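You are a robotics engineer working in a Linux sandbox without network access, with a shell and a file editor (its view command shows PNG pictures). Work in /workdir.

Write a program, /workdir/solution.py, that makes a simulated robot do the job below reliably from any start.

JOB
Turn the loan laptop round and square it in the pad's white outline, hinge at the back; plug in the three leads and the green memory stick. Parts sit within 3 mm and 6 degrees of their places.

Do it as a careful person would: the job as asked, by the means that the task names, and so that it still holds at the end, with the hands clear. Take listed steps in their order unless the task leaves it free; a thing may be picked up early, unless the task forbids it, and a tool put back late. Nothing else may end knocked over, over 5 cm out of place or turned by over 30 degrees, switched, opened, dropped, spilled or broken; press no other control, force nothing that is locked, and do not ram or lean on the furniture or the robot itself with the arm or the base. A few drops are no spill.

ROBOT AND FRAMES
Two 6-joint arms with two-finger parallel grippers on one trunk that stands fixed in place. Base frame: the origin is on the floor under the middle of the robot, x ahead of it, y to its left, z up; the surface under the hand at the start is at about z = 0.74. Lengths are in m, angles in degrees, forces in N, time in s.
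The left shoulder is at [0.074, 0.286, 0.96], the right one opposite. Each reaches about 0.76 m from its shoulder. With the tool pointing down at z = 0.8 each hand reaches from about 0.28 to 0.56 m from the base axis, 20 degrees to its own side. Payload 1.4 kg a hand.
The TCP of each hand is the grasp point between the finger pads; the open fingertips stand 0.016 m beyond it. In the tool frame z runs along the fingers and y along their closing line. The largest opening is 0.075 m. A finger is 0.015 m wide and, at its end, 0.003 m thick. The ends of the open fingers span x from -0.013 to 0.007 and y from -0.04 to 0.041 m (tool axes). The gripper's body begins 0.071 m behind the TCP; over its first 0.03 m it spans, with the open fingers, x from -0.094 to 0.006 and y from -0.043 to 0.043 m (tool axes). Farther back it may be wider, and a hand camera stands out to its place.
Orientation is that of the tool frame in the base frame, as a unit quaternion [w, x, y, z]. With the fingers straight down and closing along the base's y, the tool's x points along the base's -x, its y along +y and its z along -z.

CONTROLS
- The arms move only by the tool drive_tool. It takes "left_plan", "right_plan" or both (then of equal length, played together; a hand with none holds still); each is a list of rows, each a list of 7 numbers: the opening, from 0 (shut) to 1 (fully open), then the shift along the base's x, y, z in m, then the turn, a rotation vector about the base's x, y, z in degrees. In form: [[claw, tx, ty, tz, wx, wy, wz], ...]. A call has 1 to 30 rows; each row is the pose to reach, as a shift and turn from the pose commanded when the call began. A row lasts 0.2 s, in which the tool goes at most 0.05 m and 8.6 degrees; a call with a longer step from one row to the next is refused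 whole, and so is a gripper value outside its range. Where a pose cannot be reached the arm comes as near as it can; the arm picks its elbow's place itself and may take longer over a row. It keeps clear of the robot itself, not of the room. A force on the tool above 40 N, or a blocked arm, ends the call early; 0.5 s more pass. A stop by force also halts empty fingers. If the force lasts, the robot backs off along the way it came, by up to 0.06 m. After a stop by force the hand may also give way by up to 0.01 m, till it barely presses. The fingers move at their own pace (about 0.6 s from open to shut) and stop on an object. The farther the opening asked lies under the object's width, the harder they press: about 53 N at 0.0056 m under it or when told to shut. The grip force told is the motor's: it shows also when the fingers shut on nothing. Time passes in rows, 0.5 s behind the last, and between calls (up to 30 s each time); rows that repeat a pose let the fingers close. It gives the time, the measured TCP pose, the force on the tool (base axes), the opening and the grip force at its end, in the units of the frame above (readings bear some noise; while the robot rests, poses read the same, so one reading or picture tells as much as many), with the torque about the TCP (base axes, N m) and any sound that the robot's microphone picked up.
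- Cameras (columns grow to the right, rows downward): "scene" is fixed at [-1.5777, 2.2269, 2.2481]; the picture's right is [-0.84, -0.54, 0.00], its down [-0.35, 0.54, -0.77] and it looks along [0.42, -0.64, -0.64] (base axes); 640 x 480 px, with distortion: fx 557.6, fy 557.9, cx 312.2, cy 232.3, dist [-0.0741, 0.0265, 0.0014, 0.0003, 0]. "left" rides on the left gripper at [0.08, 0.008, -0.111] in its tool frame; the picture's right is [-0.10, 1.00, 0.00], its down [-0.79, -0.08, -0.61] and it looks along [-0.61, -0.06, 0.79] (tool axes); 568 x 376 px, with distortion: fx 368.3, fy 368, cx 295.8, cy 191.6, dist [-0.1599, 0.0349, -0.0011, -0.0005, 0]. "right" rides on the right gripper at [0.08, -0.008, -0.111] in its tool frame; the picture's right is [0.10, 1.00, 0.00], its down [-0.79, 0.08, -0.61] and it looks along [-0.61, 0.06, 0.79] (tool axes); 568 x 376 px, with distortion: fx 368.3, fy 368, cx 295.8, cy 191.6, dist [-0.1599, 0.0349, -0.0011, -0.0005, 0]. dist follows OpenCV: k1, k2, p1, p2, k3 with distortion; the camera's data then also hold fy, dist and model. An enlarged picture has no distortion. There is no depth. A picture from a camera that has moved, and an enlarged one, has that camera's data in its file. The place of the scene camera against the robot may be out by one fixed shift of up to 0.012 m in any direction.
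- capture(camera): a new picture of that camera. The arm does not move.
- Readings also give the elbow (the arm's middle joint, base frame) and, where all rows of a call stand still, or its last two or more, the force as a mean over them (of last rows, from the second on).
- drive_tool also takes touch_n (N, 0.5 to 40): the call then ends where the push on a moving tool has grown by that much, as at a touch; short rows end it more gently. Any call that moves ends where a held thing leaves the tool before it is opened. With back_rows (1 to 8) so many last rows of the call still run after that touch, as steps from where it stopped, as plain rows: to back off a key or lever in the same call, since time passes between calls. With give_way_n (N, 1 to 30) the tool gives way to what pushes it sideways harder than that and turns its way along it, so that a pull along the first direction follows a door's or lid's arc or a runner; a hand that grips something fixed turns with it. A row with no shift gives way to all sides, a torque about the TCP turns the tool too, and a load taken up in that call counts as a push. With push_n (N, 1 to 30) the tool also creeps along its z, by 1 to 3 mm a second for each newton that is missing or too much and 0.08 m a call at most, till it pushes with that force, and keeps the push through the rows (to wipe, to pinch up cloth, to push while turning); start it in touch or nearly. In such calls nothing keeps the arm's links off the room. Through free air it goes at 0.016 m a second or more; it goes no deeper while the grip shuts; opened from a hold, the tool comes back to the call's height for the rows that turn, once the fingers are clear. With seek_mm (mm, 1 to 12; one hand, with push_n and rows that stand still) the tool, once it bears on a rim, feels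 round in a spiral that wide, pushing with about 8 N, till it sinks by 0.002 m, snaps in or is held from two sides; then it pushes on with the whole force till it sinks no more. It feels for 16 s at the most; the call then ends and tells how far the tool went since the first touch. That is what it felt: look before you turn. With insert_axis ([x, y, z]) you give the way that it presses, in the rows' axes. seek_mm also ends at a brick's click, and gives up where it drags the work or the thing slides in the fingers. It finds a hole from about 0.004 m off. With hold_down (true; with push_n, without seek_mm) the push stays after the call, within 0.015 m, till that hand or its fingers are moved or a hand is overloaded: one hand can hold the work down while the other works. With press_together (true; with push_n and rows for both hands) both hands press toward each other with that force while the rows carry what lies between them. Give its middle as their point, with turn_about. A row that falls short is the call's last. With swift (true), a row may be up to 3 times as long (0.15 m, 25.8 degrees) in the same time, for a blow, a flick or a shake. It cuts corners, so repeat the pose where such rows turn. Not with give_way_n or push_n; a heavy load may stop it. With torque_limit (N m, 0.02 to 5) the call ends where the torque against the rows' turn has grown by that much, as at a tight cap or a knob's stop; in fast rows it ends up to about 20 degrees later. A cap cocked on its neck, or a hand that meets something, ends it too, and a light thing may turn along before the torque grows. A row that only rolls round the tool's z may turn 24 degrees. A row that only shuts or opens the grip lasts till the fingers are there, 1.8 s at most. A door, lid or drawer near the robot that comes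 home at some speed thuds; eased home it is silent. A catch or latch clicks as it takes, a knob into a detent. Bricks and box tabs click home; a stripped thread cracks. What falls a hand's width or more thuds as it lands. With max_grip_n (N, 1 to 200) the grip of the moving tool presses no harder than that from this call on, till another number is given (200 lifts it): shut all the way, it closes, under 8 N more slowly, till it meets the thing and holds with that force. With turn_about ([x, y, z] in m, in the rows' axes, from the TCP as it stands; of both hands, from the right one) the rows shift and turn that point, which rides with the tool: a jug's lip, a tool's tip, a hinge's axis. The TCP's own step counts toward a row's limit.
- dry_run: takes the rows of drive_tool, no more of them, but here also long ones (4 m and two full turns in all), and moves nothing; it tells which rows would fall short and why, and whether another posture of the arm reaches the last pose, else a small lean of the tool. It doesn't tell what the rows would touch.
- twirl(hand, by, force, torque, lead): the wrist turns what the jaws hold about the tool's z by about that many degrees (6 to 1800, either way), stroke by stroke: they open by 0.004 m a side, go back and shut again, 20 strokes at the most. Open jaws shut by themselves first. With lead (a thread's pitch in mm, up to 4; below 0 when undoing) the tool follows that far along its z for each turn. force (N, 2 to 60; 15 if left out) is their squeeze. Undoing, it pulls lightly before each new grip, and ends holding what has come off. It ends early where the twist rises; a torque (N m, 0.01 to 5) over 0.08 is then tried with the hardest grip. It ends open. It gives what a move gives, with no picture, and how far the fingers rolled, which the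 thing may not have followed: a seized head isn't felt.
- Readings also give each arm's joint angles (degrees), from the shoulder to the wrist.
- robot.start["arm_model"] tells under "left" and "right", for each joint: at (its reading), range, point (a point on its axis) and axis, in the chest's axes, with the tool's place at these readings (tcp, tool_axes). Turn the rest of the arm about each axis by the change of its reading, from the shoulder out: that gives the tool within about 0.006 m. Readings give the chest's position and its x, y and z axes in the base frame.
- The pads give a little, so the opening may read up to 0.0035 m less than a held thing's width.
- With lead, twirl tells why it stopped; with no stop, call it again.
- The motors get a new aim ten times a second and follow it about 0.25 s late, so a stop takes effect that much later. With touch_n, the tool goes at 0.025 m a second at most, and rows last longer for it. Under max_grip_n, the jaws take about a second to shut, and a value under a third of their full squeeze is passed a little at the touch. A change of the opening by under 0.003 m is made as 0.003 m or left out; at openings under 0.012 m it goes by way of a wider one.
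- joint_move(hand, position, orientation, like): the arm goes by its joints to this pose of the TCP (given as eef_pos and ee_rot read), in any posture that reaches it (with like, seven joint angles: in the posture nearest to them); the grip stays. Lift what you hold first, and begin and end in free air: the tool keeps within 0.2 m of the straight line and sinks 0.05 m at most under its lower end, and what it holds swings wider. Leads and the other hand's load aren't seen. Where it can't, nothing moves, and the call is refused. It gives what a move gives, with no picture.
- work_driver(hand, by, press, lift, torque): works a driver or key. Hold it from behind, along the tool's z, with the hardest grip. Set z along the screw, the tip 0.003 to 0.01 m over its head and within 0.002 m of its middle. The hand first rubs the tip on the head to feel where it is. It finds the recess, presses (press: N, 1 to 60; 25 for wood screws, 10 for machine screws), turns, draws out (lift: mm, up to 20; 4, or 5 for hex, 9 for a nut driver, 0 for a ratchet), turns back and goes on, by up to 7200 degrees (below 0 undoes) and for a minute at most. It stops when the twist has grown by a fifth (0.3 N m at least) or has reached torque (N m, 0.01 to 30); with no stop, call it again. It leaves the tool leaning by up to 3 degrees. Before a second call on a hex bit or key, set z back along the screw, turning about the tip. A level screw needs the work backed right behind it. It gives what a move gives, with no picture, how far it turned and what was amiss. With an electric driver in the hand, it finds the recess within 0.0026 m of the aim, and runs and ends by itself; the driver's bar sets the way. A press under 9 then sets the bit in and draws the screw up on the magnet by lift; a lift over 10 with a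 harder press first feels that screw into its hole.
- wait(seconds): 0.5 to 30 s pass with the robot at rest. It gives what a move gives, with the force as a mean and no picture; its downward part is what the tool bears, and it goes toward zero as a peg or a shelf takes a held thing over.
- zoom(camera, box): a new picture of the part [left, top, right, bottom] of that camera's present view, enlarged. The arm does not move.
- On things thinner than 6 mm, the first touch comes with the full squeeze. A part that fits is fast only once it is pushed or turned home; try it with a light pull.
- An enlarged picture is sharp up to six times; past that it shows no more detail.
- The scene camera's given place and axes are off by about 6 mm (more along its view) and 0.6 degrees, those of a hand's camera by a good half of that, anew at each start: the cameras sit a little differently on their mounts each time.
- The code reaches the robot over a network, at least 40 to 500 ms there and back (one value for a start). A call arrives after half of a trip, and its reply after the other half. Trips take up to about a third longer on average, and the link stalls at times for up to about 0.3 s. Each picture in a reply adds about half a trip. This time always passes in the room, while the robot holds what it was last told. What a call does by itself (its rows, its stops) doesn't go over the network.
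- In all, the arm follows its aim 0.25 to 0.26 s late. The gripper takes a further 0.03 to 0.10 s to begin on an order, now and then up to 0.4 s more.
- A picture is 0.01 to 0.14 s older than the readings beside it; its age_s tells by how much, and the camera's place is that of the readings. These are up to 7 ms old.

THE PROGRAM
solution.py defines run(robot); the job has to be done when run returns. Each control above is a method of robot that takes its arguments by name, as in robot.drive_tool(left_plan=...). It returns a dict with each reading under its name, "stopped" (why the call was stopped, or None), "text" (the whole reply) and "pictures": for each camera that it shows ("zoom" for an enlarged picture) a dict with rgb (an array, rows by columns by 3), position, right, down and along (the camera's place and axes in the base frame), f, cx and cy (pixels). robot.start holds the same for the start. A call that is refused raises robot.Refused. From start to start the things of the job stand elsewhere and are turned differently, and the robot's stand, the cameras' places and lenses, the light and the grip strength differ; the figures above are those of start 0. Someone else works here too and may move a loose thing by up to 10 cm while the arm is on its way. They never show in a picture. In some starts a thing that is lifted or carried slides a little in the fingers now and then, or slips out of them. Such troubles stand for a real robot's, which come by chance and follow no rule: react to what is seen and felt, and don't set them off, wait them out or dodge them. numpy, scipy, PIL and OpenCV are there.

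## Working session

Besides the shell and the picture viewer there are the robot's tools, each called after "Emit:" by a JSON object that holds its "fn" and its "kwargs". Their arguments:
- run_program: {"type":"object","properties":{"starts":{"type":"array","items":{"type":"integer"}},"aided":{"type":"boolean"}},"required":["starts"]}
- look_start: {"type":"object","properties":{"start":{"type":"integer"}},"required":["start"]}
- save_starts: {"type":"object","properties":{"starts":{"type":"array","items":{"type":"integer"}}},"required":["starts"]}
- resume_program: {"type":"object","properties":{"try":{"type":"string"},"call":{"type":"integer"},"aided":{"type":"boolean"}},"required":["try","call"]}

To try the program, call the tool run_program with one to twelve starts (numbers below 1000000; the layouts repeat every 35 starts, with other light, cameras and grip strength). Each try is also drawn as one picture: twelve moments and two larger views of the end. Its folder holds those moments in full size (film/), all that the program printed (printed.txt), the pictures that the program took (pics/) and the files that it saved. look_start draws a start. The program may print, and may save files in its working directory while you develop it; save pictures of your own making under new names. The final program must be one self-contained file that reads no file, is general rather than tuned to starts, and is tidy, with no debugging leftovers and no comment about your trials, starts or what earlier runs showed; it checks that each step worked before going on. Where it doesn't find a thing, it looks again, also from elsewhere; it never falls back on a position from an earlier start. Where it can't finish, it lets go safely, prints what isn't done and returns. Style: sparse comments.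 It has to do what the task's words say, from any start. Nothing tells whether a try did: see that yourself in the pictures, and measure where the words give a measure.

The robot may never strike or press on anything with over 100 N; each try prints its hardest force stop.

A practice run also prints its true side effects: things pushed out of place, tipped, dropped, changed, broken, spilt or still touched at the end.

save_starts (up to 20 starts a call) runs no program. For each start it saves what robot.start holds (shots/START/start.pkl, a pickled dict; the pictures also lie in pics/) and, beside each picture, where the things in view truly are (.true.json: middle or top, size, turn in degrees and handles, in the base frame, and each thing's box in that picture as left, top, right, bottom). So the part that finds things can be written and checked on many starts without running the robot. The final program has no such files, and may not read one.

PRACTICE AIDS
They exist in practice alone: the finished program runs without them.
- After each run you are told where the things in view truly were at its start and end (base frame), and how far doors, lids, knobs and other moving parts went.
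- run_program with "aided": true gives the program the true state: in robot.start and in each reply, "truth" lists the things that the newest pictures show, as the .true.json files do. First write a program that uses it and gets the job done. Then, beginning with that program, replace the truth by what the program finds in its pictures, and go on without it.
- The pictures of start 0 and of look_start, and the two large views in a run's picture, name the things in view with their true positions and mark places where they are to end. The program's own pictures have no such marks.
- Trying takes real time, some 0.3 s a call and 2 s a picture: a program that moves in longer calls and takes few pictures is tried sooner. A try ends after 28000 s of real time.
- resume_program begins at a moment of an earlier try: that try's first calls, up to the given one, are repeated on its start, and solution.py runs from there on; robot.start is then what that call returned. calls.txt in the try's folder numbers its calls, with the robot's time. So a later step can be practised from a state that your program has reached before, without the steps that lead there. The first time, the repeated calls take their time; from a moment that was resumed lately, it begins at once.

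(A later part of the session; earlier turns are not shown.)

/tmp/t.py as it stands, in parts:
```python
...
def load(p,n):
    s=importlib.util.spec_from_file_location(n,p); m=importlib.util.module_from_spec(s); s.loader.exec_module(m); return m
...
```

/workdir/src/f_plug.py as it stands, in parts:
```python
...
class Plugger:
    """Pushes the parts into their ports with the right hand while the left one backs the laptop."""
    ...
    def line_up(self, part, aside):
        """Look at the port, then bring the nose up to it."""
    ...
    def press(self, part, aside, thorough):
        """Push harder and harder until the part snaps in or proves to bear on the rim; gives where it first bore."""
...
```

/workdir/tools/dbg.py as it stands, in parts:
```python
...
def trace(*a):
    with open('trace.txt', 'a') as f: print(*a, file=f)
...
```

Emit:
{"fn": "run_program", "kwargs": {"starts": [413,7,12,25,32,26], "aided": true}}

```text
start 413: the program ran to its end; ended at 701 s after 460 calls; force stops 0; side effects: none; picture: runs/063_start413/film.png
truly, at the start (base frame, m): loan laptop middle [0.448, 0.441, 0.751], turned -65.0 degrees; black power plug middle [0.505, -0.078, 0.746], turned -6.0 degrees; yellow network plug middle [0.468, -0.054, 0.746], turned -4.0 degrees; white screen plug middle [0.405, -0.043, 0.745], turned 7.0 degrees; loan laptop lid middle [0.447, 0.44, 0.764], turned to -0.0 degrees (shut 0.0, open 110.0); white screen lead middle [0.546, -0.202, 0.743]; yellow network lead middle [0.588, -0.162, 0.743]
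truly, at the end (base frame, m): loan laptop middle [0.419, 0.244, 0.751], turned -90.0 degrees; black power plug middle [0.501, 0.067, 0.752], turned 2.0 degrees; yellow network plug middle [0.448, 0.069, 0.752], turned 1.0 degrees; white screen plug middle [0.396, 0.066, 0.752], turned 0.0 degrees; green memory stick middle [0.344, 0.066, 0.752], turned 0.0 degrees; loan laptop lid middle [0.418, 0.244, 0.764], turned to -0.0 degrees (shut 0.0, open 110.0)
truly, parts that move: loan laptop lid turns from 0 (shut) to 110 (open) degrees: -0 at the start, -0 to -0 on the way, -0 at the end
Trouble: forced retake
END lap [-0.5 -0.6] -0.6 true (array([-1., -1.]), 0.0) [1, 1, 1, 1] 700 s 460 calls b24+ tw0.6 y21+ w15+ g21+ tw1.0 strokes 6 picks 8 scans 8

start 7: the program ran to its end; ended at 732 s after 471 calls; force stops 0; side effects: none; picture: runs/063_start7/film.png
truly, at the start (base frame, m): loan laptop middle [0.482, 0.454, 0.751], turned 124.0 degrees; black power plug middle [0.624, -0.051, 0.746], turned 4.0 degrees; yellow network plug middle [0.479, -0.036, 0.746], turned -8.0 degrees; white screen plug middle [0.427, -0.076, 0.745], turned -6.0 degrees; green memory stick middle [0.385, -0.127, 0.745], turned 20.0 degrees; loan laptop lid middle [0.483, 0.455, 0.764], turned to -0.0 degrees (shut 0.0, open 110.0); white screen lead middle [0.586, -0.213, 0.743]
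truly, at the end (base frame, m): loan laptop middle [0.471, 0.245, 0.751], turned -90.0 degrees; black power plug middle [0.553, 0.068, 0.752], turned 3.0 degrees; yellow network plug middle [0.5, 0.07, 0.752], turned 0.0 degrees; white screen plug middle [0.448, 0.067, 0.752], turned 0.0 degrees; green memory stick middle [0.396, 0.066, 0.752], turned 0.0 degrees; loan laptop lid middle [0.47, 0.245, 0.764], turned to -0.0 degrees (shut 0.0, open 110.0)
truly, parts that move: loan laptop lid turns from 0 (shut) to 110 (open) degrees: -0 at the start, -0 to -0 on the way, -0 at the end
Trouble: forced retake
END lap [1.2 0.2] -0.2 true (array([1., 0.]), 0.0) [1, 1, 1, 1] 732 s 471 calls b21+ tw7.3 y21+ w21+ g21+ tw4.9 strokes 9 picks 8 scans 7

start 12: the program ran to its end; ended at 894 s after 505 calls; force stops 0; side effects: none; picture: runs/063_start12/film.png
truly, at the start (base frame, m): loan laptop middle [0.531, 0.08, 0.751], turned 74.0 degrees; black power plug middle [0.674, -0.258, 0.746], turned 0.0 degrees; yellow network plug middle [0.536, -0.249, 0.746], turned -2.0 degrees; white screen plug middle [0.489, -0.281, 0.745], turned 4.0 degrees; green memory stick middle [0.396, -0.25, 0.745], turned -16.0 degrees; loan laptop lid middle [0.532, 0.08, 0.764], turned to -0.0 degrees (shut 0.0, open 110.0)
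truly, at the end (base frame, m): loan laptop middle [0.52, 0.045, 0.751], turned -90.0 degrees; black power plug middle [0.603, -0.132, 0.752], turned 3.0 degrees; yellow network plug middle [0.55, -0.13, 0.752], turned 0.0 degrees; white screen plug middle [0.498, -0.133, 0.752], turned 0.0 degrees; green memory stick middle [0.445, -0.133, 0.752], turned 0.0 degrees
truly, parts that move: loan laptop lid turns from 0 (shut) to 110 (open) degrees: -0 at the start, -0 to -0 on the way, -0 at the end
Trouble: forced retake
END lap [-0.2 -0.3] -0.3 true (array([0., 0.]), 0.0) [1, 1, 1, 1] 894 s 505 calls b18+ tw5.0 y21+ w21+ g18+ tw4.4 strokes 11 picks 8 scans 7

start 25: the program ran to its end; ended at 950 s after 577 calls; force stops 0; side effects: none; picture: runs/063_start25/film.png
truly, at the start (base frame, m): loan laptop middle [0.553, 0.108, 0.751], turned -174.0 degrees; black power plug middle [0.606, -0.157, 0.746], turned 0.0 degrees; yellow network plug middle [0.569, -0.157, 0.746], turned 5.0 degrees; white screen plug middle [0.501, -0.176, 0.745], turned 4.0 degrees; green memory stick middle [0.411, -0.185, 0.745], turned -16.0 degrees; loan laptop lid middle [0.553, 0.109, 0.764], turned to -0.0 degrees (shut 0.0, open 110.0); white screen lead middle [0.645, -0.319, 0.743]; yellow network lead middle [0.691, -0.265, 0.743]; black power lead middle [0.72, -0.207, 0.743]
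truly, at the end (base frame, m): loan laptop middle [0.522, 0.145, 0.751], turned -90.0 degrees; black power plug middle [0.604, -0.032, 0.752], turned 2.0 degrees; yellow network plug middle [0.551, -0.03, 0.752], turned 1.0 degrees; white screen plug middle [0.499, -0.033, 0.752], turned 0.0 degrees; green memory stick middle [0.447, -0.034, 0.752], turned 0.0 degrees; loan laptop lid middle [0.52, 0.145, 0.764], turned to -0.0 degrees (shut 0.0, open 110.0)
truly, parts that move: loan laptop lid turns from 0 (shut) to 110 (open) degrees: -0 at the start, -0 to -0 on the way, -0 at the end
Trouble: forced retake
END lap [ 1.2 -0. ] -0.3 true (array([ 2., -0.]), 0.0) [1, 1, 1, 1] 950 s 577 calls b24+ tw8.8 y21+ w18+ g21+ tw9.1 strokes 16 picks 8 scans 6

start 32: the program ran to its end; ended at 555 s after 446 calls; force stops 0; side effects: none; picture: runs/063_start32/film.png
truly, at the start (base frame, m): loan laptop middle [0.49, 0.337, 0.751], turned -89.0 degrees; black power plug middle [0.605, -0.101, 0.746], turned 3.0 degrees; yellow network plug middle [0.536, -0.095, 0.746], turned 8.0 degrees; white screen plug middle [0.449, -0.125, 0.745], turned 7.0 degrees; green memory stick middle [0.361, -0.129, 0.745], turned -33.0 degrees; loan laptop lid middle [0.489, 0.337, 0.764], turned to -0.0 degrees (shut 0.0, open 110.0); white screen lead middle [0.596, -0.269, 0.743]; yellow network lead middle [0.647, -0.213, 0.743]
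truly, at the end (base frame, m): loan laptop middle [0.469, 0.195, 0.751], turned -90.0 degrees; black power plug middle [0.553, 0.019, 0.752], turned 3.0 degrees; yellow network plug middle [0.501, 0.021, 0.752], turned 2.0 degrees; white screen plug middle [0.448, 0.017, 0.752], turned 0.0 degrees; green memory stick middle [0.396, 0.016, 0.752], turned 0.0 degrees; loan laptop lid middle [0.468, 0.195, 0.764], turned to -0.0 degrees (shut 0.0, open 110.0)
truly, parts that move: loan laptop lid turns from 0 (shut) to 110 (open) degrees: -0 at the start, -0 to -0 on the way, -0 at the end
Trouble: forced retake
END lap [-0.4  0.5] 0.2 true (array([-1.,  0.]), 0.0) [1, 1, 1, 1] 555 s 446 calls b24+ tw0.4 y21+ w18+ g24+ tw0.3 strokes 5 picks 8 scans 6

start 26: the program ran to its end; ended at 646 s after 488 calls; force stops 0; side effects: none; picture: runs/063_start26/film.png
truly, at the start (base frame, m): loan laptop middle [0.321, 0.319, 0.751], turned -38.0 degrees; black power plug middle [0.415, -0.174, 0.746], turned 5.0 degrees; yellow network plug middle [0.337, -0.189, 0.746], turned -5.0 degrees; white screen plug middle [0.282, -0.135, 0.745], turned -8.0 degrees; green memory stick middle [0.253, -0.204, 0.745], turned 6.0 degrees; loan laptop lid middle [0.32, 0.319, 0.764], turned to -0.0 degrees (shut 0.0, open 110.0); white screen lead middle [0.433, -0.29, 0.743]; yellow network lead middle [0.479, -0.27, 0.743]; black power lead middle [0.526, -0.218, 0.743]; loan desk leaflet middle [0.678, 0.288, 0.873], turned -91.0 degrees
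truly, at the end (base frame, m): loan laptop middle [0.319, 0.144, 0.751], turned -90.0 degrees; black power plug middle [0.402, -0.033, 0.752], turned 3.0 degrees; yellow network plug middle [0.349, -0.031, 0.752], turned 0.0 degrees; white screen plug middle [0.297, -0.034, 0.752], turned 0.0 degrees; green memory stick middle [0.245, -0.035, 0.752], turned 0.0 degrees; white screen lead middle [0.438, -0.23, 0.744]; loan laptop lid middle [0.317, 0.144, 0.764], turned to -0.0 degrees (shut 0.0, open 110.0); yellow network lead middle [0.479, -0.181, 0.744]; black power lead middle [0.521, -0.135, 0.746]
truly, parts that move: loan laptop lid turns from 0 (shut) to 110 (open) degrees: -0 at the start, -0 to -0 on the way, -0 at the end
Trouble: forced retake
END lap [-0.8 -0.1] 0.0 true (array([-1., -1.]), 0.0) [1, 1, 1, 1] 646 s 488 calls b21+ tw0.2 y18+ w18+ g12- g15+ tw0.2 strokes 7 picks 8 scans 8
```

```bash
cd /workdir && for d in runs/063_*; do echo $d; grep -E "level|RETAKE|!!!|seen_home .* False" $d/trace.txt | sed 's/array//g' | cut -c1-210; done; sed -n '/RETAKE black/,/seen_home/p' runs/063_start25/trace.txt | cut -c1-120; grep -B8 "PRESS white" runs/063_start413/trace.txt | cut -c1-120; python3 -c "
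import pickle;s=pickle.load(open('shots/413/start.pkl','rb'));print(s['arm_model']['right']['range'])"
```

```text
runs/063_start12
178 level 12.1 [ 0.1 12.9 -0.1] [ 13.4  64.6  56.3  41.1  63.8 -78. ] [1.4, -1.6, 1.6] [0.744, 0.76] (([  83., -176.,   11.]), 0.0, 90) lap [0.3 0.6] 0.4 true (([0., 1.]), 0.0)
180 level 5.0 [ 2.8  9.9 -0.7] [ 12.7  78.   28.   63.2  62.6 -78.3] [-5.3, -0.7, 0.1] [0.745, 0.76] (([  83., -176.,   11.]), 0.0, 89) lap [0.3 0.6] 0.4 true (([0., 1.]), 0.0)
386 RETAKE black True 0.012 [  83.6 -179.2    2.3] (([  83., -177.,   10.]), 1.0, 92)
396 level 12.2 [-1.5 15.3  0.7] [ 10.6  65.5  57.7  38.8  54.8 -81.1] [2.7, -1.8, 2.4] [0.742, 0.76] (([  83., -177.,   10.]), 1.0, 92) lap [ 0.4 -0.1] 0.1 true (([0., 0.]), 0.0)
398 level 4.4 [ 0.4 12.1  0.1] [ 10.1  78.2  30.5  61.2  54.3 -81.1] [-3.5, -0.4, -0.1] [0.744, 0.759] (([  83., -177.,   10.]), 1.0, 92) lap [ 0.4 -0.1] 0.1 true (([0., 0.]), 0.0)
417 RETAKE yellow True 0.0143 [  28.4 -180.5   -1.6] (([  30. , -176.5,   11. ]), -1.0, 90)
446 RETAKE white True 0.0131 [ -23.9 -181.8    1.4] (([ -22. , -176.3,   11. ]), -1.0, 91)
475 RETAKE green True 0.0171 [ -76.2 -186.4   -0.4] (([ -75.1, -184. ,   11. ]), -1.0, 90)
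runs/063_start25
221 level 19.7 [-0.2 11.6  1. ] [ 20.8  65.6  60.7  24.1  60.1 -67.9] [4.2, -0.7, 1.5] [0.744, 0.76] (([  83., -177.,   11.]), 1.0, 90) lap [-0.5  0.2] 0.5 true (([-1., -1.]), 1.0)
223 level 8.8 [-1.4  9.5  4.5] [ 19.5  79.4  28.6  52.1  56.4 -66.9] [-2.5, -1.1, 2.0] [0.745, 0.759] (([  83., -177.,   11.]), 1.0, 90) lap [-0.5  0.2] 0.5 true (([-1., -1.]), 1.0)
422 RETAKE black True 0.0122 [  85.1 -180.3    5.3] (([  83., -177.,   11.]), 2.0, 91)
432 level 20.6 [-0.5 14.4  0.7] [ 20.9  65.3  61.4  23.3  59.7 -68.9] [2.8, -0.6, 0.0] [0.743, 0.76] (([  83., -177.,   11.]), 2.0, 91) lap [-0.8 -1. ] 0.4 true (([-1., -1.]), 1.0)
434 level 9.1 [-0.6 12.   4.1] [ 19.5  79.8  27.7  52.8  55.7 -67.9] [-6.2, -2.6, 2.7] [0.744, 0.76] (([  83., -177.,   11.]), 2.0, 91) lap [-0.8 -1. ] 0.4 true (([-1., -1.]), 1.0)
453 RETAKE yellow True 0.0143 [  29.2 -183.2   -1.9] (([  29. , -177.5,   10. ]), -1.0, 91)
482 RETAKE white True 0.0132 [ -22.9 -183.5   -1.3] (([ -23. , -178.3,   11. ]), 0.0, 91)
511 RETAKE green True 0.0173 [ -75.4 -188.4   -0.6] (([ -75., -185.,   11.]), 0.0, 90)
runs/063_start26
125 level 0.2 [ 0.9 10.5  0.5] [ 33.7  40.4 103.1  18.7  67.  -54.8] [0.8, -0.9, 2.4] [0.745, 0.759] (([  82., -177.,   11.]), 0.0, 90) lap [0.7 0.7] -0.1 true (([ 1., -0.]), 0.0)
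125 level 0.2 [ 0.9 10.5  0.5] [ 33.7  40.4 103.1  18.7  67.  -54.8] [0.8, -0.9, 2.4] [0.745, 0.759] (([  82., -177.,   11.]), 0.0, 90) lap [0.7 0.7] -0.1 true (([ 1., -0.]), 0.0)
131 seen_home black False (([  82., -177.,   11.]), 0.0, 90)
365 RETAKE black True 0.012 [  83.8 -177.9    0.5] (([  83., -177.,   11.]), 2.0, 90)
375 level 0.2 [-1.1 16.5  0.7] [ 30.9  40.4 106.8  12.8  59.6 -58.3] [-1.0, -1.9, 0.2] [0.745, 0.759] (([  83., -177.,   11.]), 2.0, 90) lap [-0.1 -0.2] 0.3 true (([-1., -1.]), 0.0)
375 level 0.2 [-1.1 16.5  0.7] [ 30.9  40.4 106.8  12.8  59.6 -58.3] [-1.0, -1.9, 0.2] [0.745, 0.759] (([  83., -177.,   11.]), 2.0, 90) lap [-0.1 -0.2] 0.3 true (([-1., -1.]), 0.0)
381 seen_home black False (([  83., -177.,   11.]), 3.0, 90)
400 RETAKE yellow True 0.014 [  29.2 -182.3    0.6] (([  30. , -176.5,   11. ]), 0.0, 90)
429 RETAKE white True 0.0132 [ -23.3 -186.9    0.3] (([ -23. , -177.3,   11. ]), -1.0, 90)
458 RETAKE green True 0.0171 [ -75.1 -189.6    1.7] (([ -75., -185.,   11.]), 0.0, 90)
runs/063_start32
116 level 8.5 [ 0.8 15.4  0.6] [ 27.8  64.   60.8  26.8  57.8 -63.6] [1.8, -0.5, 1.1] [0.745, 0.759] (([  83., -176.,   11.]), 1.0, 90) lap [-0.4  1. ] 0.4 true (([-0.,  1.]), 0.0)
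118 level 0.4 [ 2.7 12.2 -0.6] [ 26.5  73.9  39.7  45.4  54.6 -63.1] [-4.9, -2.7, 0.9] [0.745, 0.759] (([  83., -176.,   11.]), 1.0, 89) lap [-0.4  1. ] 0.4 true (([-0.,  1.]), 0.0)
324 RETAKE black True 0.012 [  83.2 -181.3    2.7] (([  83., -176.,   11.]), 2.0, 91)
334 level 8.3 [-2.  12.4  0.3] [ 27.3  64.8  59.1  29.6  58.3 -65.7] [1.3, -1.1, 0.8] [0.744, 0.759] (([  84., -176.,   11.]), 2.0, 91) lap [-0.2  0.6] 0.4 true (([-0.,  1.]), 0.0)
336 level 0.3 [-0.5  9.4 -0.6] [ 26.1  75.   37.4  48.2  55.1 -65.3] [-5.8, -2.5, 0.5] [0.745, 0.759] (([  84., -176.,   11.]), 2.0, 90) lap [-0.2  0.6] 0.4 true (([-0.,  1.]), 0.0)
355 RETAKE yellow True 0.0142 [  28.7 -180.6   -0.5] (([  31. , -175.5,   11. ]), 1.0, 90)
384 RETAKE white True 0.013 [ -22.7 -184.1   -1.1] (([ -21. , -176.2,   11. ]), 0.0, 91)
413 RETAKE green True 0.0172 [ -74.4 -187.1   -0.3] (([ -74., -184.,   11.]), 0.0, 90)
runs/063_start413
123 level 4.1 [ 0.8 12.9  0.8] [ 34.2  64.5  59.3  31.7  62.6 -54.9] [-1.5, -2.0, 1.3] [0.745, 0.759] (([  82., -177.,   11.]), 0.0, 90) lap [0.1 0.1] -0.1 true (([-0.,  0.]), 0.0)
125 level 0.6 [ 3.2 10.8  0.2] [ 33.5  68.3  51.   39.3  61.1 -54.6] [-4.2, -2.6, 0.9] [0.745, 0.759] (([  82., -177.,   11.]), 0.0, 89) lap [0.1 0.1] -0.1 true (([-0.,  0.]), 0.0)
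131 seen_home black False (([  82., -177.,   11.]), 0.0, 90)
332 RETAKE black True 0.0123 [  81.6 -179.1    0.8] (([  82., -178.,   11.]), 2.0, 90)
342 level 3.9 [-2.2 15.2  0.5] [ 34.7  66.2  56.3  33.5  62.7 -55.5] [-1.4, -2.2, 1.8] [0.745, 0.759] (([  81., -178.,   11.]), 1.0, 90) lap [ 0.4 -0.2] -0.1 true (([-0.,  0.]), 0.0)
344 level 1.0 [-0.  12.6 -0.4] [ 34.   69.3  49.7  39.5  61.3 -55.2] [-6.4, -1.8, 0.5] [0.745, 0.759] (([  81., -178.,   11.]), 1.0, 90) lap [ 0.4 -0.2] -0.1 true (([-0.,  0.]), 0.0)
350 seen_home black False (([  81., -178.,   11.]), 1.0, 90)
369 RETAKE yellow True 0.0142 [  28.9 -184.6   -1.3] (([  28. , -177.5,   11. ]), 0.0, 90)
398 RETAKE white True 0.0132 [ -25.6 -185.2   -0.2] (([ -24. , -177.2,   11. ]), 0.0, 91)
427 RETAKE green True 0.0172 [ -77.5 -187.5   -0.6] (([ -76.1, -184. ,   11. ]), -1.0, 90)
runs/063_start7
129 level 16.3 [ 2.6 13.3  0.4] [ 31.8  67.1  56.6  24.2  62.1 -58.9] [-0.2, -0.1, -0.1] [0.744, 0.76] (([  83., -175.,   11.]), 1.0, 90) lap [-1.4  1.1] 0.7 true (([-2.,  0.]), 1.0)
131 level 7.3 [ 3.6 12.   1.9] [ 30.3  78.7  30.3  46.   57.5 -57.5] [-5.7, -2.3, 0.7] [0.745, 0.759] (([  83., -175.,   11.]), 1.0, 90) lap [-1.4  1.1] 0.7 true (([-2.,  0.]), 1.0)
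349 RETAKE black True 0.012 [  85.2 -186.     4.7] (([  84., -177.,   11.]), 2.0, 91)
359 level 16.2 [-1.3 10.2  0.8] [ 30.7  66.4  58.1  24.2  61.1 -60.6] [2.9, 0.2, 0.0] [0.743, 0.76] (([  84., -177.,   11.]), 1.0, 91) lap [1.1 0.4] -0.1 true (([1., 0.]), 0.0)
361 level 4.9 [-2.1 10.9  4.5] [ 29.   82.   23.2  52.5  54.9 -59.2] [-3.5, -1.7, 0.9] [0.744, 0.759] (([  84., -177.,   11.]), 2.0, 91) lap [1.1 0.4] -0.1 true (([1., 0.]), 0.0)
380 RETAKE yellow True 0.014 [  29.8 -181.7   -2.2] (([  30. , -176.5,   11. ]), -1.0, 90)
409 RETAKE white True 0.0131 [ -22.9 -184.5   -1.3] (([ -22. , -176.3,   11. ]), -1.0, 91)
438 RETAKE green True 0.017 [ -74.1 -187.4    4.2] (([ -74.1, -184. ,   11. ]), -1.0, 90)
422 RETAKE black True 0.0122 [  85.1 -180.3    5.3] (array([  83., -177.,   11.]), 2.0, 91)
423    F 4 [-0.8 15.2  1.1] [-1.8 -3.5  0.4] [-1.2  0.5 -0.2] []
424    F 6 [-1.2 16.3  1.1] [-1.5 -6.1  0. ] [0.7 3.6 1.7] []
425    F 9 [-1.9 17.3  1.7] [ 3.9 -7.5 -1.6] [2.2 6.5 3. ] []
426    F 12 [-2.4 18.8  2.2] [  1.2 -10.1  -1.2] [1.3 8.9 4.8] []
427    F 15 [-3.1 20.1  2.6] [  2.4 -12.6  -1.7] [ 0.4 11.2  7.3] []
428    F 18 [-3.5 21.6  3. ] [  1.4 -17.3   1.4] [ 0.5 13.4  6.3] []
429    F 21 [-4.2 23.2  3.4] [  1.6 -19.3  -0.5] [ 0.8 17.1  7.9] []
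430    F 24 [-4.6 24.4  3.9] [  2.4 -22.6  -0.7] [ 2.4 20.9  8.8] []
431    F 27 [-5.2 26.   4.3] [  1.3 -25.   -0.8] [ 0.4 22.5  9.7] []
432    F 0 [-0.5 14.4  0.7] [ 2.8 -0.6  0. ] [-0.3  1.5  2.1] []
432 level 20.6 [-0.5 14.4  0.7] [ 20.9  65.3  61.4  23.3  59.7 -68.9] [2.8, -0.6, 0.0] [0.743, 0.76] (array([  83., -177
434 level 9.1 [-0.6 12.   4.1] [ 19.5  79.8  27.7  52.8  55.7 -67.9] [-6.2, -2.6, 2.7] [0.744, 0.76] (array([  83., -177
439   look right 1 1 0 lap [-1.3 -1.3] 0.3 true (array([-1., -1.]), 1.0)
     fit 440 black 0.63 [-1.5  0.9 -0.2] [-0.5  0.2  1.4]
440 seen_home black True (array([  83., -177.,   11.]), 2.0, 91)
226    F 2 [0.  1.9 0.2] [ 0.9 -2.7  0. ] [-0.6  1.5  1.2] []
227    F 2 [-0.1  2.1  0.1] [-1.7 -1.7  1.3] [-0.2  1.1  0.6] []
228    F 4 [0.3 3.8 0.6] [-2.  -6.7  1.6] [0.4 2.  0.6] []
229    F 6 [0.3 5.8 0.7] [-3.9 -9.8  1.4] [-0.2  4.3 -0.2] []
230    F 9 [ 0.1 10.3  1.5] [ -2.1 -11.1   2. ] [0.2 6.9 1.4] ['snap']
231    F 12 [ 0.8 11.3  2.2] [  0.7 -10.7   1.1] [-0.4  8.1  2.9] []
232    F 15 [ 1.1 12.3  2.9] [ -0.5 -14.7  -0.5] [-0.3 11.5  3.5] []
233    F 0 [0.9 7.3 0.4] [-1.2 -0.5  2.1] [0.2 0.7 2.7] []
233 PRESS white IN [-0.1  0.9] [0.9 7.3 0.4]
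[[-148.0, 173.0], [-88.0, 118.0], [0.0, 0.0], [2.0, 175.0], [-88.0, 88.0], [2.0, 178.0], [-118.0, 118.0]]
```

```bash
cd /workdir && cat > /tmp/s.py <<'EOF'
import glob,re,numpy as np,cv2
ims=[]
for d in sorted(glob.glob('/workdir/runs/063_*')):
    i=-1
    for l in open(d+'/trace.txt'):
        if l.strip().startswith('fit'): i+=1; last=l
        if 'seen_home' in l and 'False' in l:
            print(d,last.strip()); im=cv2.imread(f'{d}/fits{i//20}.png'); k=i%20
            ims.append(im[k//4*282:k//4*282+282,k%4*426:k%4*426+426])
cv2.imwrite('/tmp/v.png',np.hstack(ims[:4]))
EOF
python3 /tmp/s.py
```

```text
/workdir/runs/063_start26 fit 131 black 0.64 [0.8 4.7 0.1] [0.2 0.4 0.3]
/workdir/runs/063_start26 fit 381 black 0.57 [-0.8  4.5  0. ] [0.1 0.4 2.5]
/workdir/runs/063_start413 fit 131 black 0.78 [-0.1  4.   0. ] [0.1 0.3 0.4]
/workdir/runs/063_start413 fit 350 black 0.78 [-0.9  3.  -0. ] [0.1 0.3 1.3]
```

View /tmp/v.png

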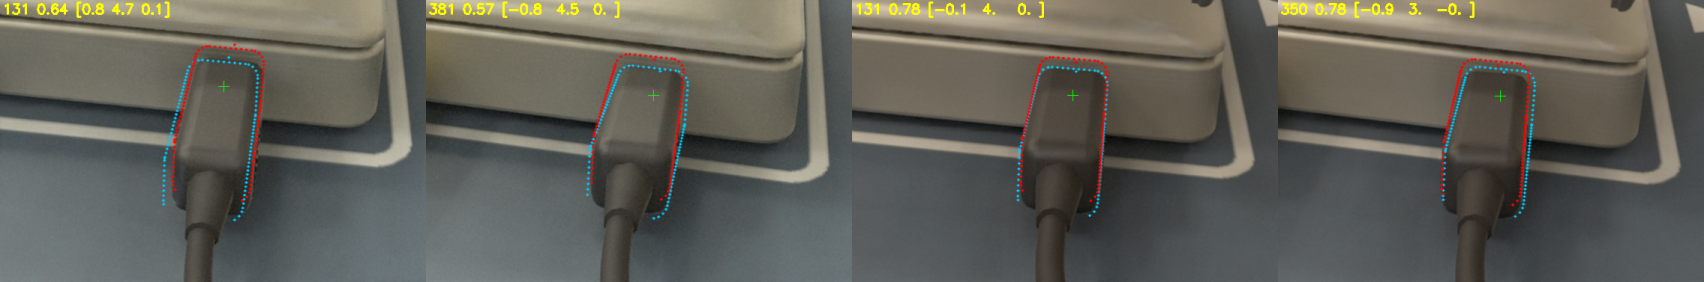

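```bash
cd /workdir && cat > /tmp/hook.py <<'EOF'

_insert = Plugger.insert
FORCED = set()
def insert(self, part):
    if part in FORCED: return _insert(self, part)
    FORCED.add(part)
    self.line_up(part, np.zeros(2))
    self.FORCES = (4, 5)
    self.press(part, np.zeros(2), thorough=False)
    del self.FORCES
Plugger.insert = insert
EOF
./mk /tmp/hook.py
```

```text
(no output)
```

Emit:
{"fn": "run_program", "kwargs": {"starts": [413,0,1,27], "aided": true}}

```text
start 413: the program ran to its end; ended at 514 s after 342 calls; force stops 0; side effects: none; picture: runs/064_start413/film.png
truly, at the start (base frame, m): loan laptop middle [0.448, 0.441, 0.751], turned -65.0 degrees; black power plug middle [0.505, -0.078, 0.746], turned -6.0 degrees; yellow network plug middle [0.468, -0.054, 0.746], turned -4.0 degrees; white screen plug middle [0.405, -0.043, 0.745], turned 7.0 degrees; loan laptop lid middle [0.447, 0.44, 0.764], turned to -0.0 degrees (shut 0.0, open 110.0); white screen lead middle [0.546, -0.202, 0.743]; yellow network lead middle [0.588, -0.162, 0.743]
truly, at the end (base frame, m): loan laptop middle [0.419, 0.246, 0.751], turned -90.0 degrees; black power plug middle [0.502, 0.061, 0.75], turned 2.0 degrees; yellow network plug middle [0.45, 0.064, 0.751], turned 4.0 degrees; white screen plug middle [0.398, 0.067, 0.752], turned 4.0 degrees; green memory stick middle [0.344, 0.061, 0.751], turned 0.0 degrees; loan laptop lid middle [0.418, 0.246, 0.764], turned to -0.0 degrees (shut 0.0, open 110.0)
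truly, parts that move: loan laptop lid turns from 0 (shut) to 110 (open) degrees: -0 at the start, -0 to -0 on the way, -0 at the end
Trouble: the white screen lead is not home in its port
END lap [0.1 1. ] -0.5 true (array([-1.,  1.]), 0.0) [1, 1, 1, 1] 513 s 342 calls b5- tw0.7 y5- w5- g5- strokes 5 picks 5 scans 9

start 0: the program ran to its end; ended at 719 s after 471 calls; force stops 0; side effects: none; picture: runs/064_start0/film.png
truly, at the start (base frame, m): loan laptop middle [0.475, 0.093, 0.751], turned 67.0 degrees; black power plug middle [0.568, -0.19, 0.746], turned 2.0 degrees; yellow network plug middle [0.502, -0.153, 0.746], turned 6.0 degrees; white screen plug middle [0.408, -0.2, 0.745], turned 5.0 degrees; green memory stick middle [0.298, -0.21, 0.745], turned 7.0 degrees; loan laptop lid middle [0.476, 0.093, 0.764], turned to -0.0 degrees (shut 0.0, open 110.0); white screen lead middle [0.552, -0.334, 0.743]; yellow network lead middle [0.604, -0.27, 0.743]; black power lead middle [0.648, -0.235, 0.743]
truly, at the end (base frame, m): loan laptop middle [0.42, 0.144, 0.751], turned -90.0 degrees; black power plug middle [0.503, -0.033, 0.752], turned 2.0 degrees; yellow network plug middle [0.453, -0.037, 0.751], turned 7.0 degrees; white screen plug middle [0.399, -0.034, 0.752], turned 1.0 degrees; green memory stick middle [0.347, -0.041, 0.75], turned 0.0 degrees; loan laptop lid middle [0.419, 0.144, 0.764], turned to -0.0 degrees (shut 0.0, open 110.0); white screen lead middle [0.536, -0.228, 0.743]
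truly, parts that move: loan laptop lid turns from 0 (shut) to 110 (open) degrees: -0 at the start, -0 to -0 on the way, -0 at the end
Trouble: the black power lead is not home in its port
Trouble: the white screen lead is not home in its port
Trouble: the black power lead is not home in its port
END lap [ 0.4 -0.7] -0.0 true (array([-0., -1.]), 0.0) [1, 1, 1, 1] 719 s 471 calls b5- tw-0.2 tw0.6 y5- w5- g5- tw0.0 strokes 10 picks 7 scans 13

start 1: the program ran to its end; ended at 487 s after 379 calls; force stops 0; side effects: none; picture: runs/064_start1/film.png
truly, at the start (base frame, m): loan laptop middle [0.41, 0.129, 0.751], turned 6.0 degrees; black power plug middle [0.472, -0.124, 0.746], turned 1.0 degrees; yellow network plug middle [0.382, -0.086, 0.746], turned -7.0 degrees; white screen plug middle [0.347, -0.09, 0.745], turned 1.0 degrees; green memory stick middle [0.269, -0.126, 0.745], turned -12.0 degrees; loan laptop lid middle [0.41, 0.128, 0.764], turned to -0.0 degrees (shut 0.0, open 110.0); white screen lead middle [0.493, -0.25, 0.743]; yellow network lead middle [0.522, -0.189, 0.743]; black power lead middle [0.577, -0.169, 0.743]
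truly, at the end (base frame, m): loan laptop middle [0.37, 0.195, 0.751], turned -90.0 degrees; black power plug middle [0.455, 0.012, 0.751], turned 7.0 degrees; yellow network plug middle [0.4, 0.014, 0.752], turned -1.0 degrees; white screen plug middle [0.349, 0.016, 0.751], turned 2.0 degrees; green memory stick middle [0.296, 0.009, 0.751], turned 0.0 degrees; loan laptop lid middle [0.369, 0.195, 0.764], turned to -0.0 degrees (shut 0.0, open 110.0); white screen lead middle [0.488, -0.18, 0.743]
truly, parts that move: loan laptop lid turns from 0 (shut) to 110 (open) degrees: -0 at the start, -0 to -0 on the way, -0 at the end
Trouble: the white screen lead is not home in its port
END lap [0.6 0.5] -0.2 true (array([-0.,  0.]), 0.0) [1, 1, 1, 1] 487 s 379 calls b5- tw0.0 y5- w5- g5- strokes 9 picks 5 scans 12

start 27: the program ran to its end; ended at 1171 s after 661 calls; force stops 0; side effects: none; picture: runs/064_start27/film.png
truly, at the start (base frame, m): loan laptop middle [0.492, 0.151, 0.751], turned 90.0 degrees; black power plug middle [0.617, -0.129, 0.746], turned -2.0 degrees; yellow network plug middle [0.483, -0.189, 0.746], turned -4.0 degrees; white screen plug middle [0.448, -0.15, 0.745], turned 1.0 degrees; green memory stick middle [0.411, -0.148, 0.745], turned 4.0 degrees; loan laptop lid middle [0.493, 0.151, 0.764], turned to -0.0 degrees (shut 0.0, open 110.0); white screen lead middle [0.594, -0.305, 0.743]; yellow network lead middle [0.628, -0.268, 0.743]
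truly, at the end (base frame, m): loan laptop middle [0.472, 0.145, 0.751], turned -90.0 degrees; green memory stick middle [0.396, -0.033, 0.752], turned 0.0 degrees; loan laptop lid middle [0.47, 0.145, 0.764], turned to -0.0 degrees (shut 0.0, open 110.0); white screen lead middle [0.588, -0.233, 0.743]
truly, parts that move: loan laptop lid turns from 0 (shut) to 110 (open) degrees: -0 at the start, -0 to -0 on the way, -0 at the end
Trouble: the black power lead is not home in its port
Trouble: the black power lead could not be found and picked up
Trouble: the black power lead could not be found and picked up
Trouble: the black power lead could not be found and picked up
Trouble: the black power lead could not be found and picked up
Trouble: the green memory stick is not home in its port
Not done: the black power lead is not plugged in.
END lap [1.3 0.3] -0.4 true (array([ 2., -0.]), 0.0) [0, 1, 1, 1] 1171 s 661 calls b5- tw0.5 y5- w5- g5- g18+ strokes 12 picks 5 scans 43
```

```bash
cd /workdir && for d in runs/064_*; do echo $d; grep -E -B1 "RETAKE|!!!|seen_home|PRESS" $d/trace.txt | grep -E "RETAKE|!!!|seen_home|PRESS|fit" | sed 's/array//g' | cut -c1-130; done
```

```text
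runs/064_start0
147 PRESS black MISS [-0.6  2.4] [0.6 8.6 1.2]
     fit 153 black 0.69 [ 2.3 -2.7 -0.1] [-0.  -0.3  4.7]
153 seen_home black False (([  86., -183.,   11.]), 7.0, 91)
     fit 159 black 0.26 [ 2.6 -1.6  0. ] [-0.  -0.1  0. ]
159 seen_home black False (([  86., -183.,   11.]), 7.0, 91)
     fit 165 black 0.32 [ 2.6 -2.   0. ] [-0.   0.1  0.8]
165 seen_home black False (([  86., -183.,   11.]), 7.0, 91)
183 RETAKE black True 0.0121 [  83.8 -178.    -0.4] (([  85., -183.,   10.]), 4.0, 91)
     fit 199 black 0.82 [ 1.   1.5 -0.2] [-0.   0.6  3.8]
199 seen_home black True (([  85., -177.,   11.]), 4.0, 91)
240 PRESS yellow MISS [0.5 2. ] [-0.3  8.1  0.8]
     fit 246 yellow 0.78 [ 1.5 -3.9  0. ] [-0.   0.1  3.7]
246 seen_home yellow False (([  34.1, -183.5,   11. ]), 4.0, 90)
     fit 252 yellow 0.68 [ 1.3  0.4 -0. ] [-0.1 -0.3  3.8]
252 seen_home yellow True (([  34.1, -183.5,   11. ]), 4.0, 90)
297 PRESS white MISS [-0.1  1. ] [0.4 3.5 0.8]
     fit 303 white 1.0 [ 0.2 -3.5  0. ] [-0.4 -0.5 -0.4]
303 seen_home white False (([ -19. , -181.3,   11. ]), 0.0, 90)
     fit 309 white 0.99 [ 0.4 -3.2 -0.2] [-0.3 -0.2 -0.5]
309 seen_home white False (([ -19. , -181.3,   11. ]), 0.0, 90)
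     fit 315 white 0.97 [ 0.3 -3.1 -0.2] [-0.4 -0.2 -0.5]
315 seen_home white False (([ -19. , -181.3,   11. ]), 0.0, 90)
333 RETAKE white True 0.0132 [ -21.6 -188.6    0.1] (([ -21. , -181.3,   11. ]), 1.0, 91)
     fit 349 white 1.0 [ 0.1 -0.1  0.2] [-0.  -0.5  0.6]
349 seen_home white True (([ -21. , -177.3,   11. ]), 1.0, 91)
390 PRESS green MISS [0.1 1.7] [0.  3.7 1.2]
     fit 396 green 0.69 [-0.   2.3 -0.1] [-0.   0.4 -0.4]
396 seen_home green True (([ -73., -191.,   11.]), 0.0, 90)
     fit 406 black 0.35 [ 0.9 -0.7  0. ] [ 0.1 -0.  -0.6]
406 seen_home black False (([  84., -178.,   11.]), 3.0, 91)
     fit 407 yellow 0.47 [ 2.8 -0.3  0. ] [-0.4 -0.   5.1]
407 seen_home yellow False (([  33.2, -183.5,   10. ]), 7.0, 91)
     fit 408 white 0.87 [ 0.9 -1.1 -0.1] [ 0.1 -0.1  0.4]
408 seen_home white True (([ -21. , -177.3,   11. ]), 1.0, 91)
     fit 409 green 0.53 [ 1.  -1.3  0. ] [-0.  -0.  -0.1]
409 seen_home green True (([ -73., -191.,   11.]), 0.0, 90)
     fit 415 black 0.32 [ 1.  -0.7  0. ] [ 0.1  0.  -0.6]
415 seen_home black False (([  84., -178.,   11.]), 3.0, 91)
432 RETAKE black True 0.0121 [  82.  -178.5   -0.8] (([  83., -178.,   11.]), 1.0, 91)
     fit 448 black 0.89 [ 0.3  2.4 -0. ] [0.  0.3 1.8]
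448 seen_home black True (([  83., -178.,   11.]), 2.0, 91)
     fit 461 black 0.62 [1.  0.5 0.1] [-0.  -0.   1.2]
461 seen_home black True (([  83., -178.,   11.]), 2.0, 91)
     fit 462 yellow 0.47 [2.8 0.1 0. ] [-0.4 -0.   5.1]
462 seen_home yellow False (([  33.2, -183.5,   10. ]), 7.0, 91)
     fit 463 white 0.87 [ 0.9 -1.  -0.1] [ 0.2 -0.2  0.4]
463 seen_home white True (([ -21. , -177.3,   11. ]), 1.0, 91)
     fit 464 green 0.53 [ 0.4 -1.1 -0.2] [ 0.1 -0.2 -1.3]
464 seen_home green True (([ -73., -191.,    9.]), 0.0, 93)
     fit 470 yellow 0.47 [2.5 0.2 0. ] [-0.5  0.1  4.9]
470 seen_home yellow True (([  33.2, -183.5,   10. ]), 7.0, 91)
runs/064_start1
138 PRESS black MISS [0.4 0.8] [0.5 4.  0.2]
     fit 144 black 0.63 [ 1.8 -2.7 -0.2] [-0.1 -0.3  4.4]
144 seen_home black False (([  85., -183.,   11.]), 6.0, 90)
     fit 150 black 0.48 [ 2.1 -1.2  0. ] [-0.1 -0.1  2. ]
150 seen_home black True (([  85., -183.,   11.]), 6.0, 90)
191 PRESS yellow MISS [-0.1  1. ] [0.6 8.3 0.5]
     fit 197 yellow 0.96 [-0.2 -5.  -0.2] [-0.   0.  -0.4]
197 seen_home yellow False (([  30. , -182.5,   11. ]), 0.0, 90)
     fit 203 yellow 0.59 [-0.1 -1.3 -0.1] [ 0.1 -0.3 -0.3]
203 seen_home yellow True (([  30. , -182.5,   11. ]), 0.0, 90)
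250 PRESS white MISS [-0.   1.3] [0.7 3.1 0.9]
     fit 256 white 1.0 [ 0.4 -3.9  0.1] [-0.3 -0.7  0.8]
256 seen_home white False (([ -21. , -181.3,   11. ]), 1.0, 90)
     fit 262 white 1.0 [ 0.3 -3.5 -0.2] [-0.2 -0.2  0.9]
262 seen_home white False (([ -21. , -181.3,   11. ]), 1.0, 90)
     fit 268 white 1.0 [ 0.3 -3.3 -0.1] [-0.2 -0.2  0.8]
268 seen_home white False (([ -21. , -181.3,   11. ]), 1.0, 90)
286 RETAKE white True 0.0131 [ -22.  -189.2   -0.2] (([ -22. , -181.3,   10. ]), 1.0, 93)
     fit 302 white 0.99 [ 0.4 -0.9  0.1] [ 0.4 -0.1  1.6]
302 seen_home white True (([ -22.1, -177.3,   10. ]), 2.0, 92)
353 PRESS green MISS [0.3 0.3] [ 1.   3.  -0.4]
     fit 359 green 0.69 [ 0.1 -0.3 -0.5] [ 0.2 -0.1 -0.1]
359 seen_home green True (([ -74., -191.,   10.]), 0.0, 93)
     fit 369 black 0.35 [ 1.5 -0.7  0.1] [ 0.1  0.  -0.9]
369 seen_home black False (([  85., -183.,   10.]), 7.0, 91)
     fit 370 yellow 0.47 [ 0.4  0.5 -0. ] [ 0.1  0.  -1.6]
370 seen_home yellow True (([  30. , -182.5,   11. ]), -1.0, 91)
     fit 371 white 0.81 [ 1.2 -1.2 -0.1] [-0.  -0.1  1.4]
371 seen_home white True (([ -21.1, -177.3,   10. ]), 2.0, 92)
     fit 372 green 0.55 [ 0.5 -0.2  0. ] [ 0.1 -0.  -0.8]
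372 seen_home green True (([ -74., -191.,   10.]), 0.0, 93)
     fit 378 black 0.38 [ 1.9 -0.9  0.1] [ 0.   0.  -0.4]
378 seen_home black True (([  85., -183.,   10.]), 7.0, 91)
runs/064_start27
174 PRESS black MISS [-0.1  0.2] [1.  5.9 0. ]
     fit 182 black 0.12 [-0.9 -0.9 -0. ] [-0.  -0.   0.1]
182 seen_home black False (([  90., -184.,    9.]), 17.0, 94)
     fit 188 black 0.15 [ 1.2 -1.3  0. ] [ 0.   0.1 -0.7]
188 seen_home black False (([  90., -184.,    9.]), 17.0, 94)
     fit 194 black 0.12 [ 1.2 -1.3  0. ] [ 0.   0.1 -0.8]
194 seen_home black False (([  90., -184.,    9.]), 17.0, 94)
     fit 207 black 0.04 [-1.1  1.1  0. ] [ 0.   0.  -0.5]
207 RETAKE black False 0.035 [  78.  -181.3   40. ] (([  90., -184.,    9.]), 18.0, 94)
     fit 264 black 0.15 [-1.  -0.4 -0. ] [ 0.   0.  -0.8]
264 RETAKE black False 0.035 [  76.6 -181.    38.7] (([  91., -184.,    9.]), 20.0, 94)
     fit 321 black 0.21 [-0.7 -3.4 -0.1] [-0.   0.   0.2]
321 RETAKE black False 0.035 [  76.4 -180.5   38.4] (([  91., -184.,    9.]), 21.0, 94)
     fit 375 black 0.12 [-1.  -3.1 -0.1] [-0.1 -0.   0.6]
375 RETAKE black False 0.035 [  78.9 -180.3   41.4] (([  91., -184.,    9.]), 21.0, 94)
465 PRESS yellow MISS [-0.  1.] [0.1 7.8 0.8]
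     fit 471 yellow 0.84 [ 0.  -5.4 -0.2] [0.1 0.3 0.7]
471 seen_home yellow False (([  30. , -182.5,   11. ]), 0.0, 90)
     fit 477 yellow 0.69 [ 0.2 -0.1 -0.1] [ 0.1 -0.4  0.1]
477 seen_home yellow True (([  30. , -182.5,   11. ]), 0.0, 90)
523 PRESS white MISS [0.5 1.1] [1.1 1.5 0.3]
     fit 529 white 0.81 [ 1.1 -2.1 -0. ] [0.  0.  1.4]
529 seen_home white True (([ -20. , -182.3,    9. ]), 1.0, 95)
568 PRESS green MISS [0.8 0.6] [ 1.4  0.6 -0.2]
     fit 574 green 0.26 [ 1.2 -0.1 -0. ] [ 0. -0. -0.]
574 seen_home green False (([ -72., -193.,    5.]), 0.0, 90)
     fit 580 green 0.27 [ 0.4 -0.9 -0.1] [-0.  -0.2 -0.3]
580 seen_home green False (([ -72., -193.,    5.]), 0.0, 90)
     fit 586 green 0.35 [ 0.5 -1.2 -0.1] [ 0.1 -0.2 -0.7]
586 seen_home green False (([ -72., -193.,    5.]), 0.0, 90)
598 RETAKE green False 0.0399 [ -76.9 -184.1   38.7] (([ -72., -193.,    5.]), 0.0, 90)
642 PRESS green IN [0.1 1.3] [-0.4 10.8  0.7]
     fit 648 green 0.76 [-0.2 -0.7  0.1] [ 1.1  0.1 -0.2]
648 seen_home green True (([ -74., -183.,   11.]), 0.0, 90)
     fit 658 yellow 0.64 [ 0.5  0.3 -0. ] [ 0.1  0.1 -1.1]
658 seen_home yellow True (([  30. , -182.5,   10. ]), 0.0, 91)
     fit 659 white 0.73 [ 0.8  0.  -0.1] [ 0.1  0.  -1. ]
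659 seen_home white True (([ -20.1, -182.3,    8. ]), 2.0, 97)
     fit 660 green 0.96 [ 0.8 -1.5 -0.3] [-0.2  0.  -0.1]
660 seen_home green True (([ -74., -183.,   11.]), 0.0, 90)
runs/064_start413
111 PRESS black MISS [1.6 2. ] [0.7 4.9 0.6]
     fit 119 black 0.46 [ 0.2 -1.6 -0.1] [0.  0.1 1.1]
119 seen_home black True (([  83., -183.,    9.]), 1.0, 95)
161 PRESS yellow MISS [-0.2  1.5] [0.5 9.  0.7]
     fit 167 yellow 0.99 [ 0.8 -5.7 -0.1] [ 0.  -0.2  2. ]
167 seen_home yellow False (([  31.1, -181.5,   11. ]), 2.0, 90)
     fit 173 yellow 0.7 [ 0.8 -0.3 -0. ] [-0.  -0.   1.5]
173 seen_home yellow True (([  31.1, -181.5,   11. ]), 2.0, 90)
218 PRESS white MISS [-0.1  1.4] [0.5 4.3 0.5]
     fit 224 white 1.0 [ 1.2 -4.   0.2] [-0.4 -0.   2.8]
224 seen_home white False (([ -20.1, -179.3,   11. ]), 3.0, 91)
     fit 230 white 0.99 [ 1.2 -3.7 -0.1] [-0.1 -0.2  2.7]
230 seen_home white False (([ -20.1, -179.3,   11. ]), 3.0, 91)
     fit 236 white 0.99 [ 1.2 -3.6 -0.1] [-0.2 -0.2  2.8]
236 seen_home white False (([ -20.1, -179.3,   11. ]), 3.0, 91)
253 RETAKE white True 0.0131 [ -21.3 -188.    -0.8] (([ -22.1, -179.3,   10. ]), 3.0, 92)
     fit 269 white 1.0 [ 1.  -1.   0.1] [ 0.2 -0.3  3.5]
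269 seen_home white True (([ -22.1, -176.3,   10. ]), 3.0, 92)
313 PRESS green MISS [-0.3  0.9] [ 0.2  2.7 -0.1]
     fit 319 green 0.69 [-0.5  0.5 -0.3] [0.1 0.7 0.5]
319 seen_home green True (([ -76., -189.,   10.]), 0.0, 92)
     fit 332 black 0.47 [ 0.6 -2.1  0. ] [ 0.1  0.1 -1.4]
332 seen_home black True (([  82., -184.,    9.]), 2.0, 96)
     fit 333 yellow 0.6 [ 2.3 -0.4  0.1] [-0.2 -0.   4. ]
333 seen_home yellow True (([  30.1, -182.5,   10. ]), 4.0, 91)
     fit 334 white 0.98 [ 2.  -1.3 -0.1] [-0.5 -0.1  3.6]
334 seen_home white True (([ -22.1, -176.3,   11. ]), 4.0, 91)
     fit 335 green 0.7 [ 0.3 -3.6 -0.1] [-0.  -0.6  0.2]
335 seen_home green False (([ -76., -189.,   10.]), 0.0, 92)
     fit 341 green 0.74 [-0.4 -1.7 -0.2] [ 0.  -0.1  0.7]
341 seen_home green True (([ -76., -189.,   10.]), 0.0, 92)
```

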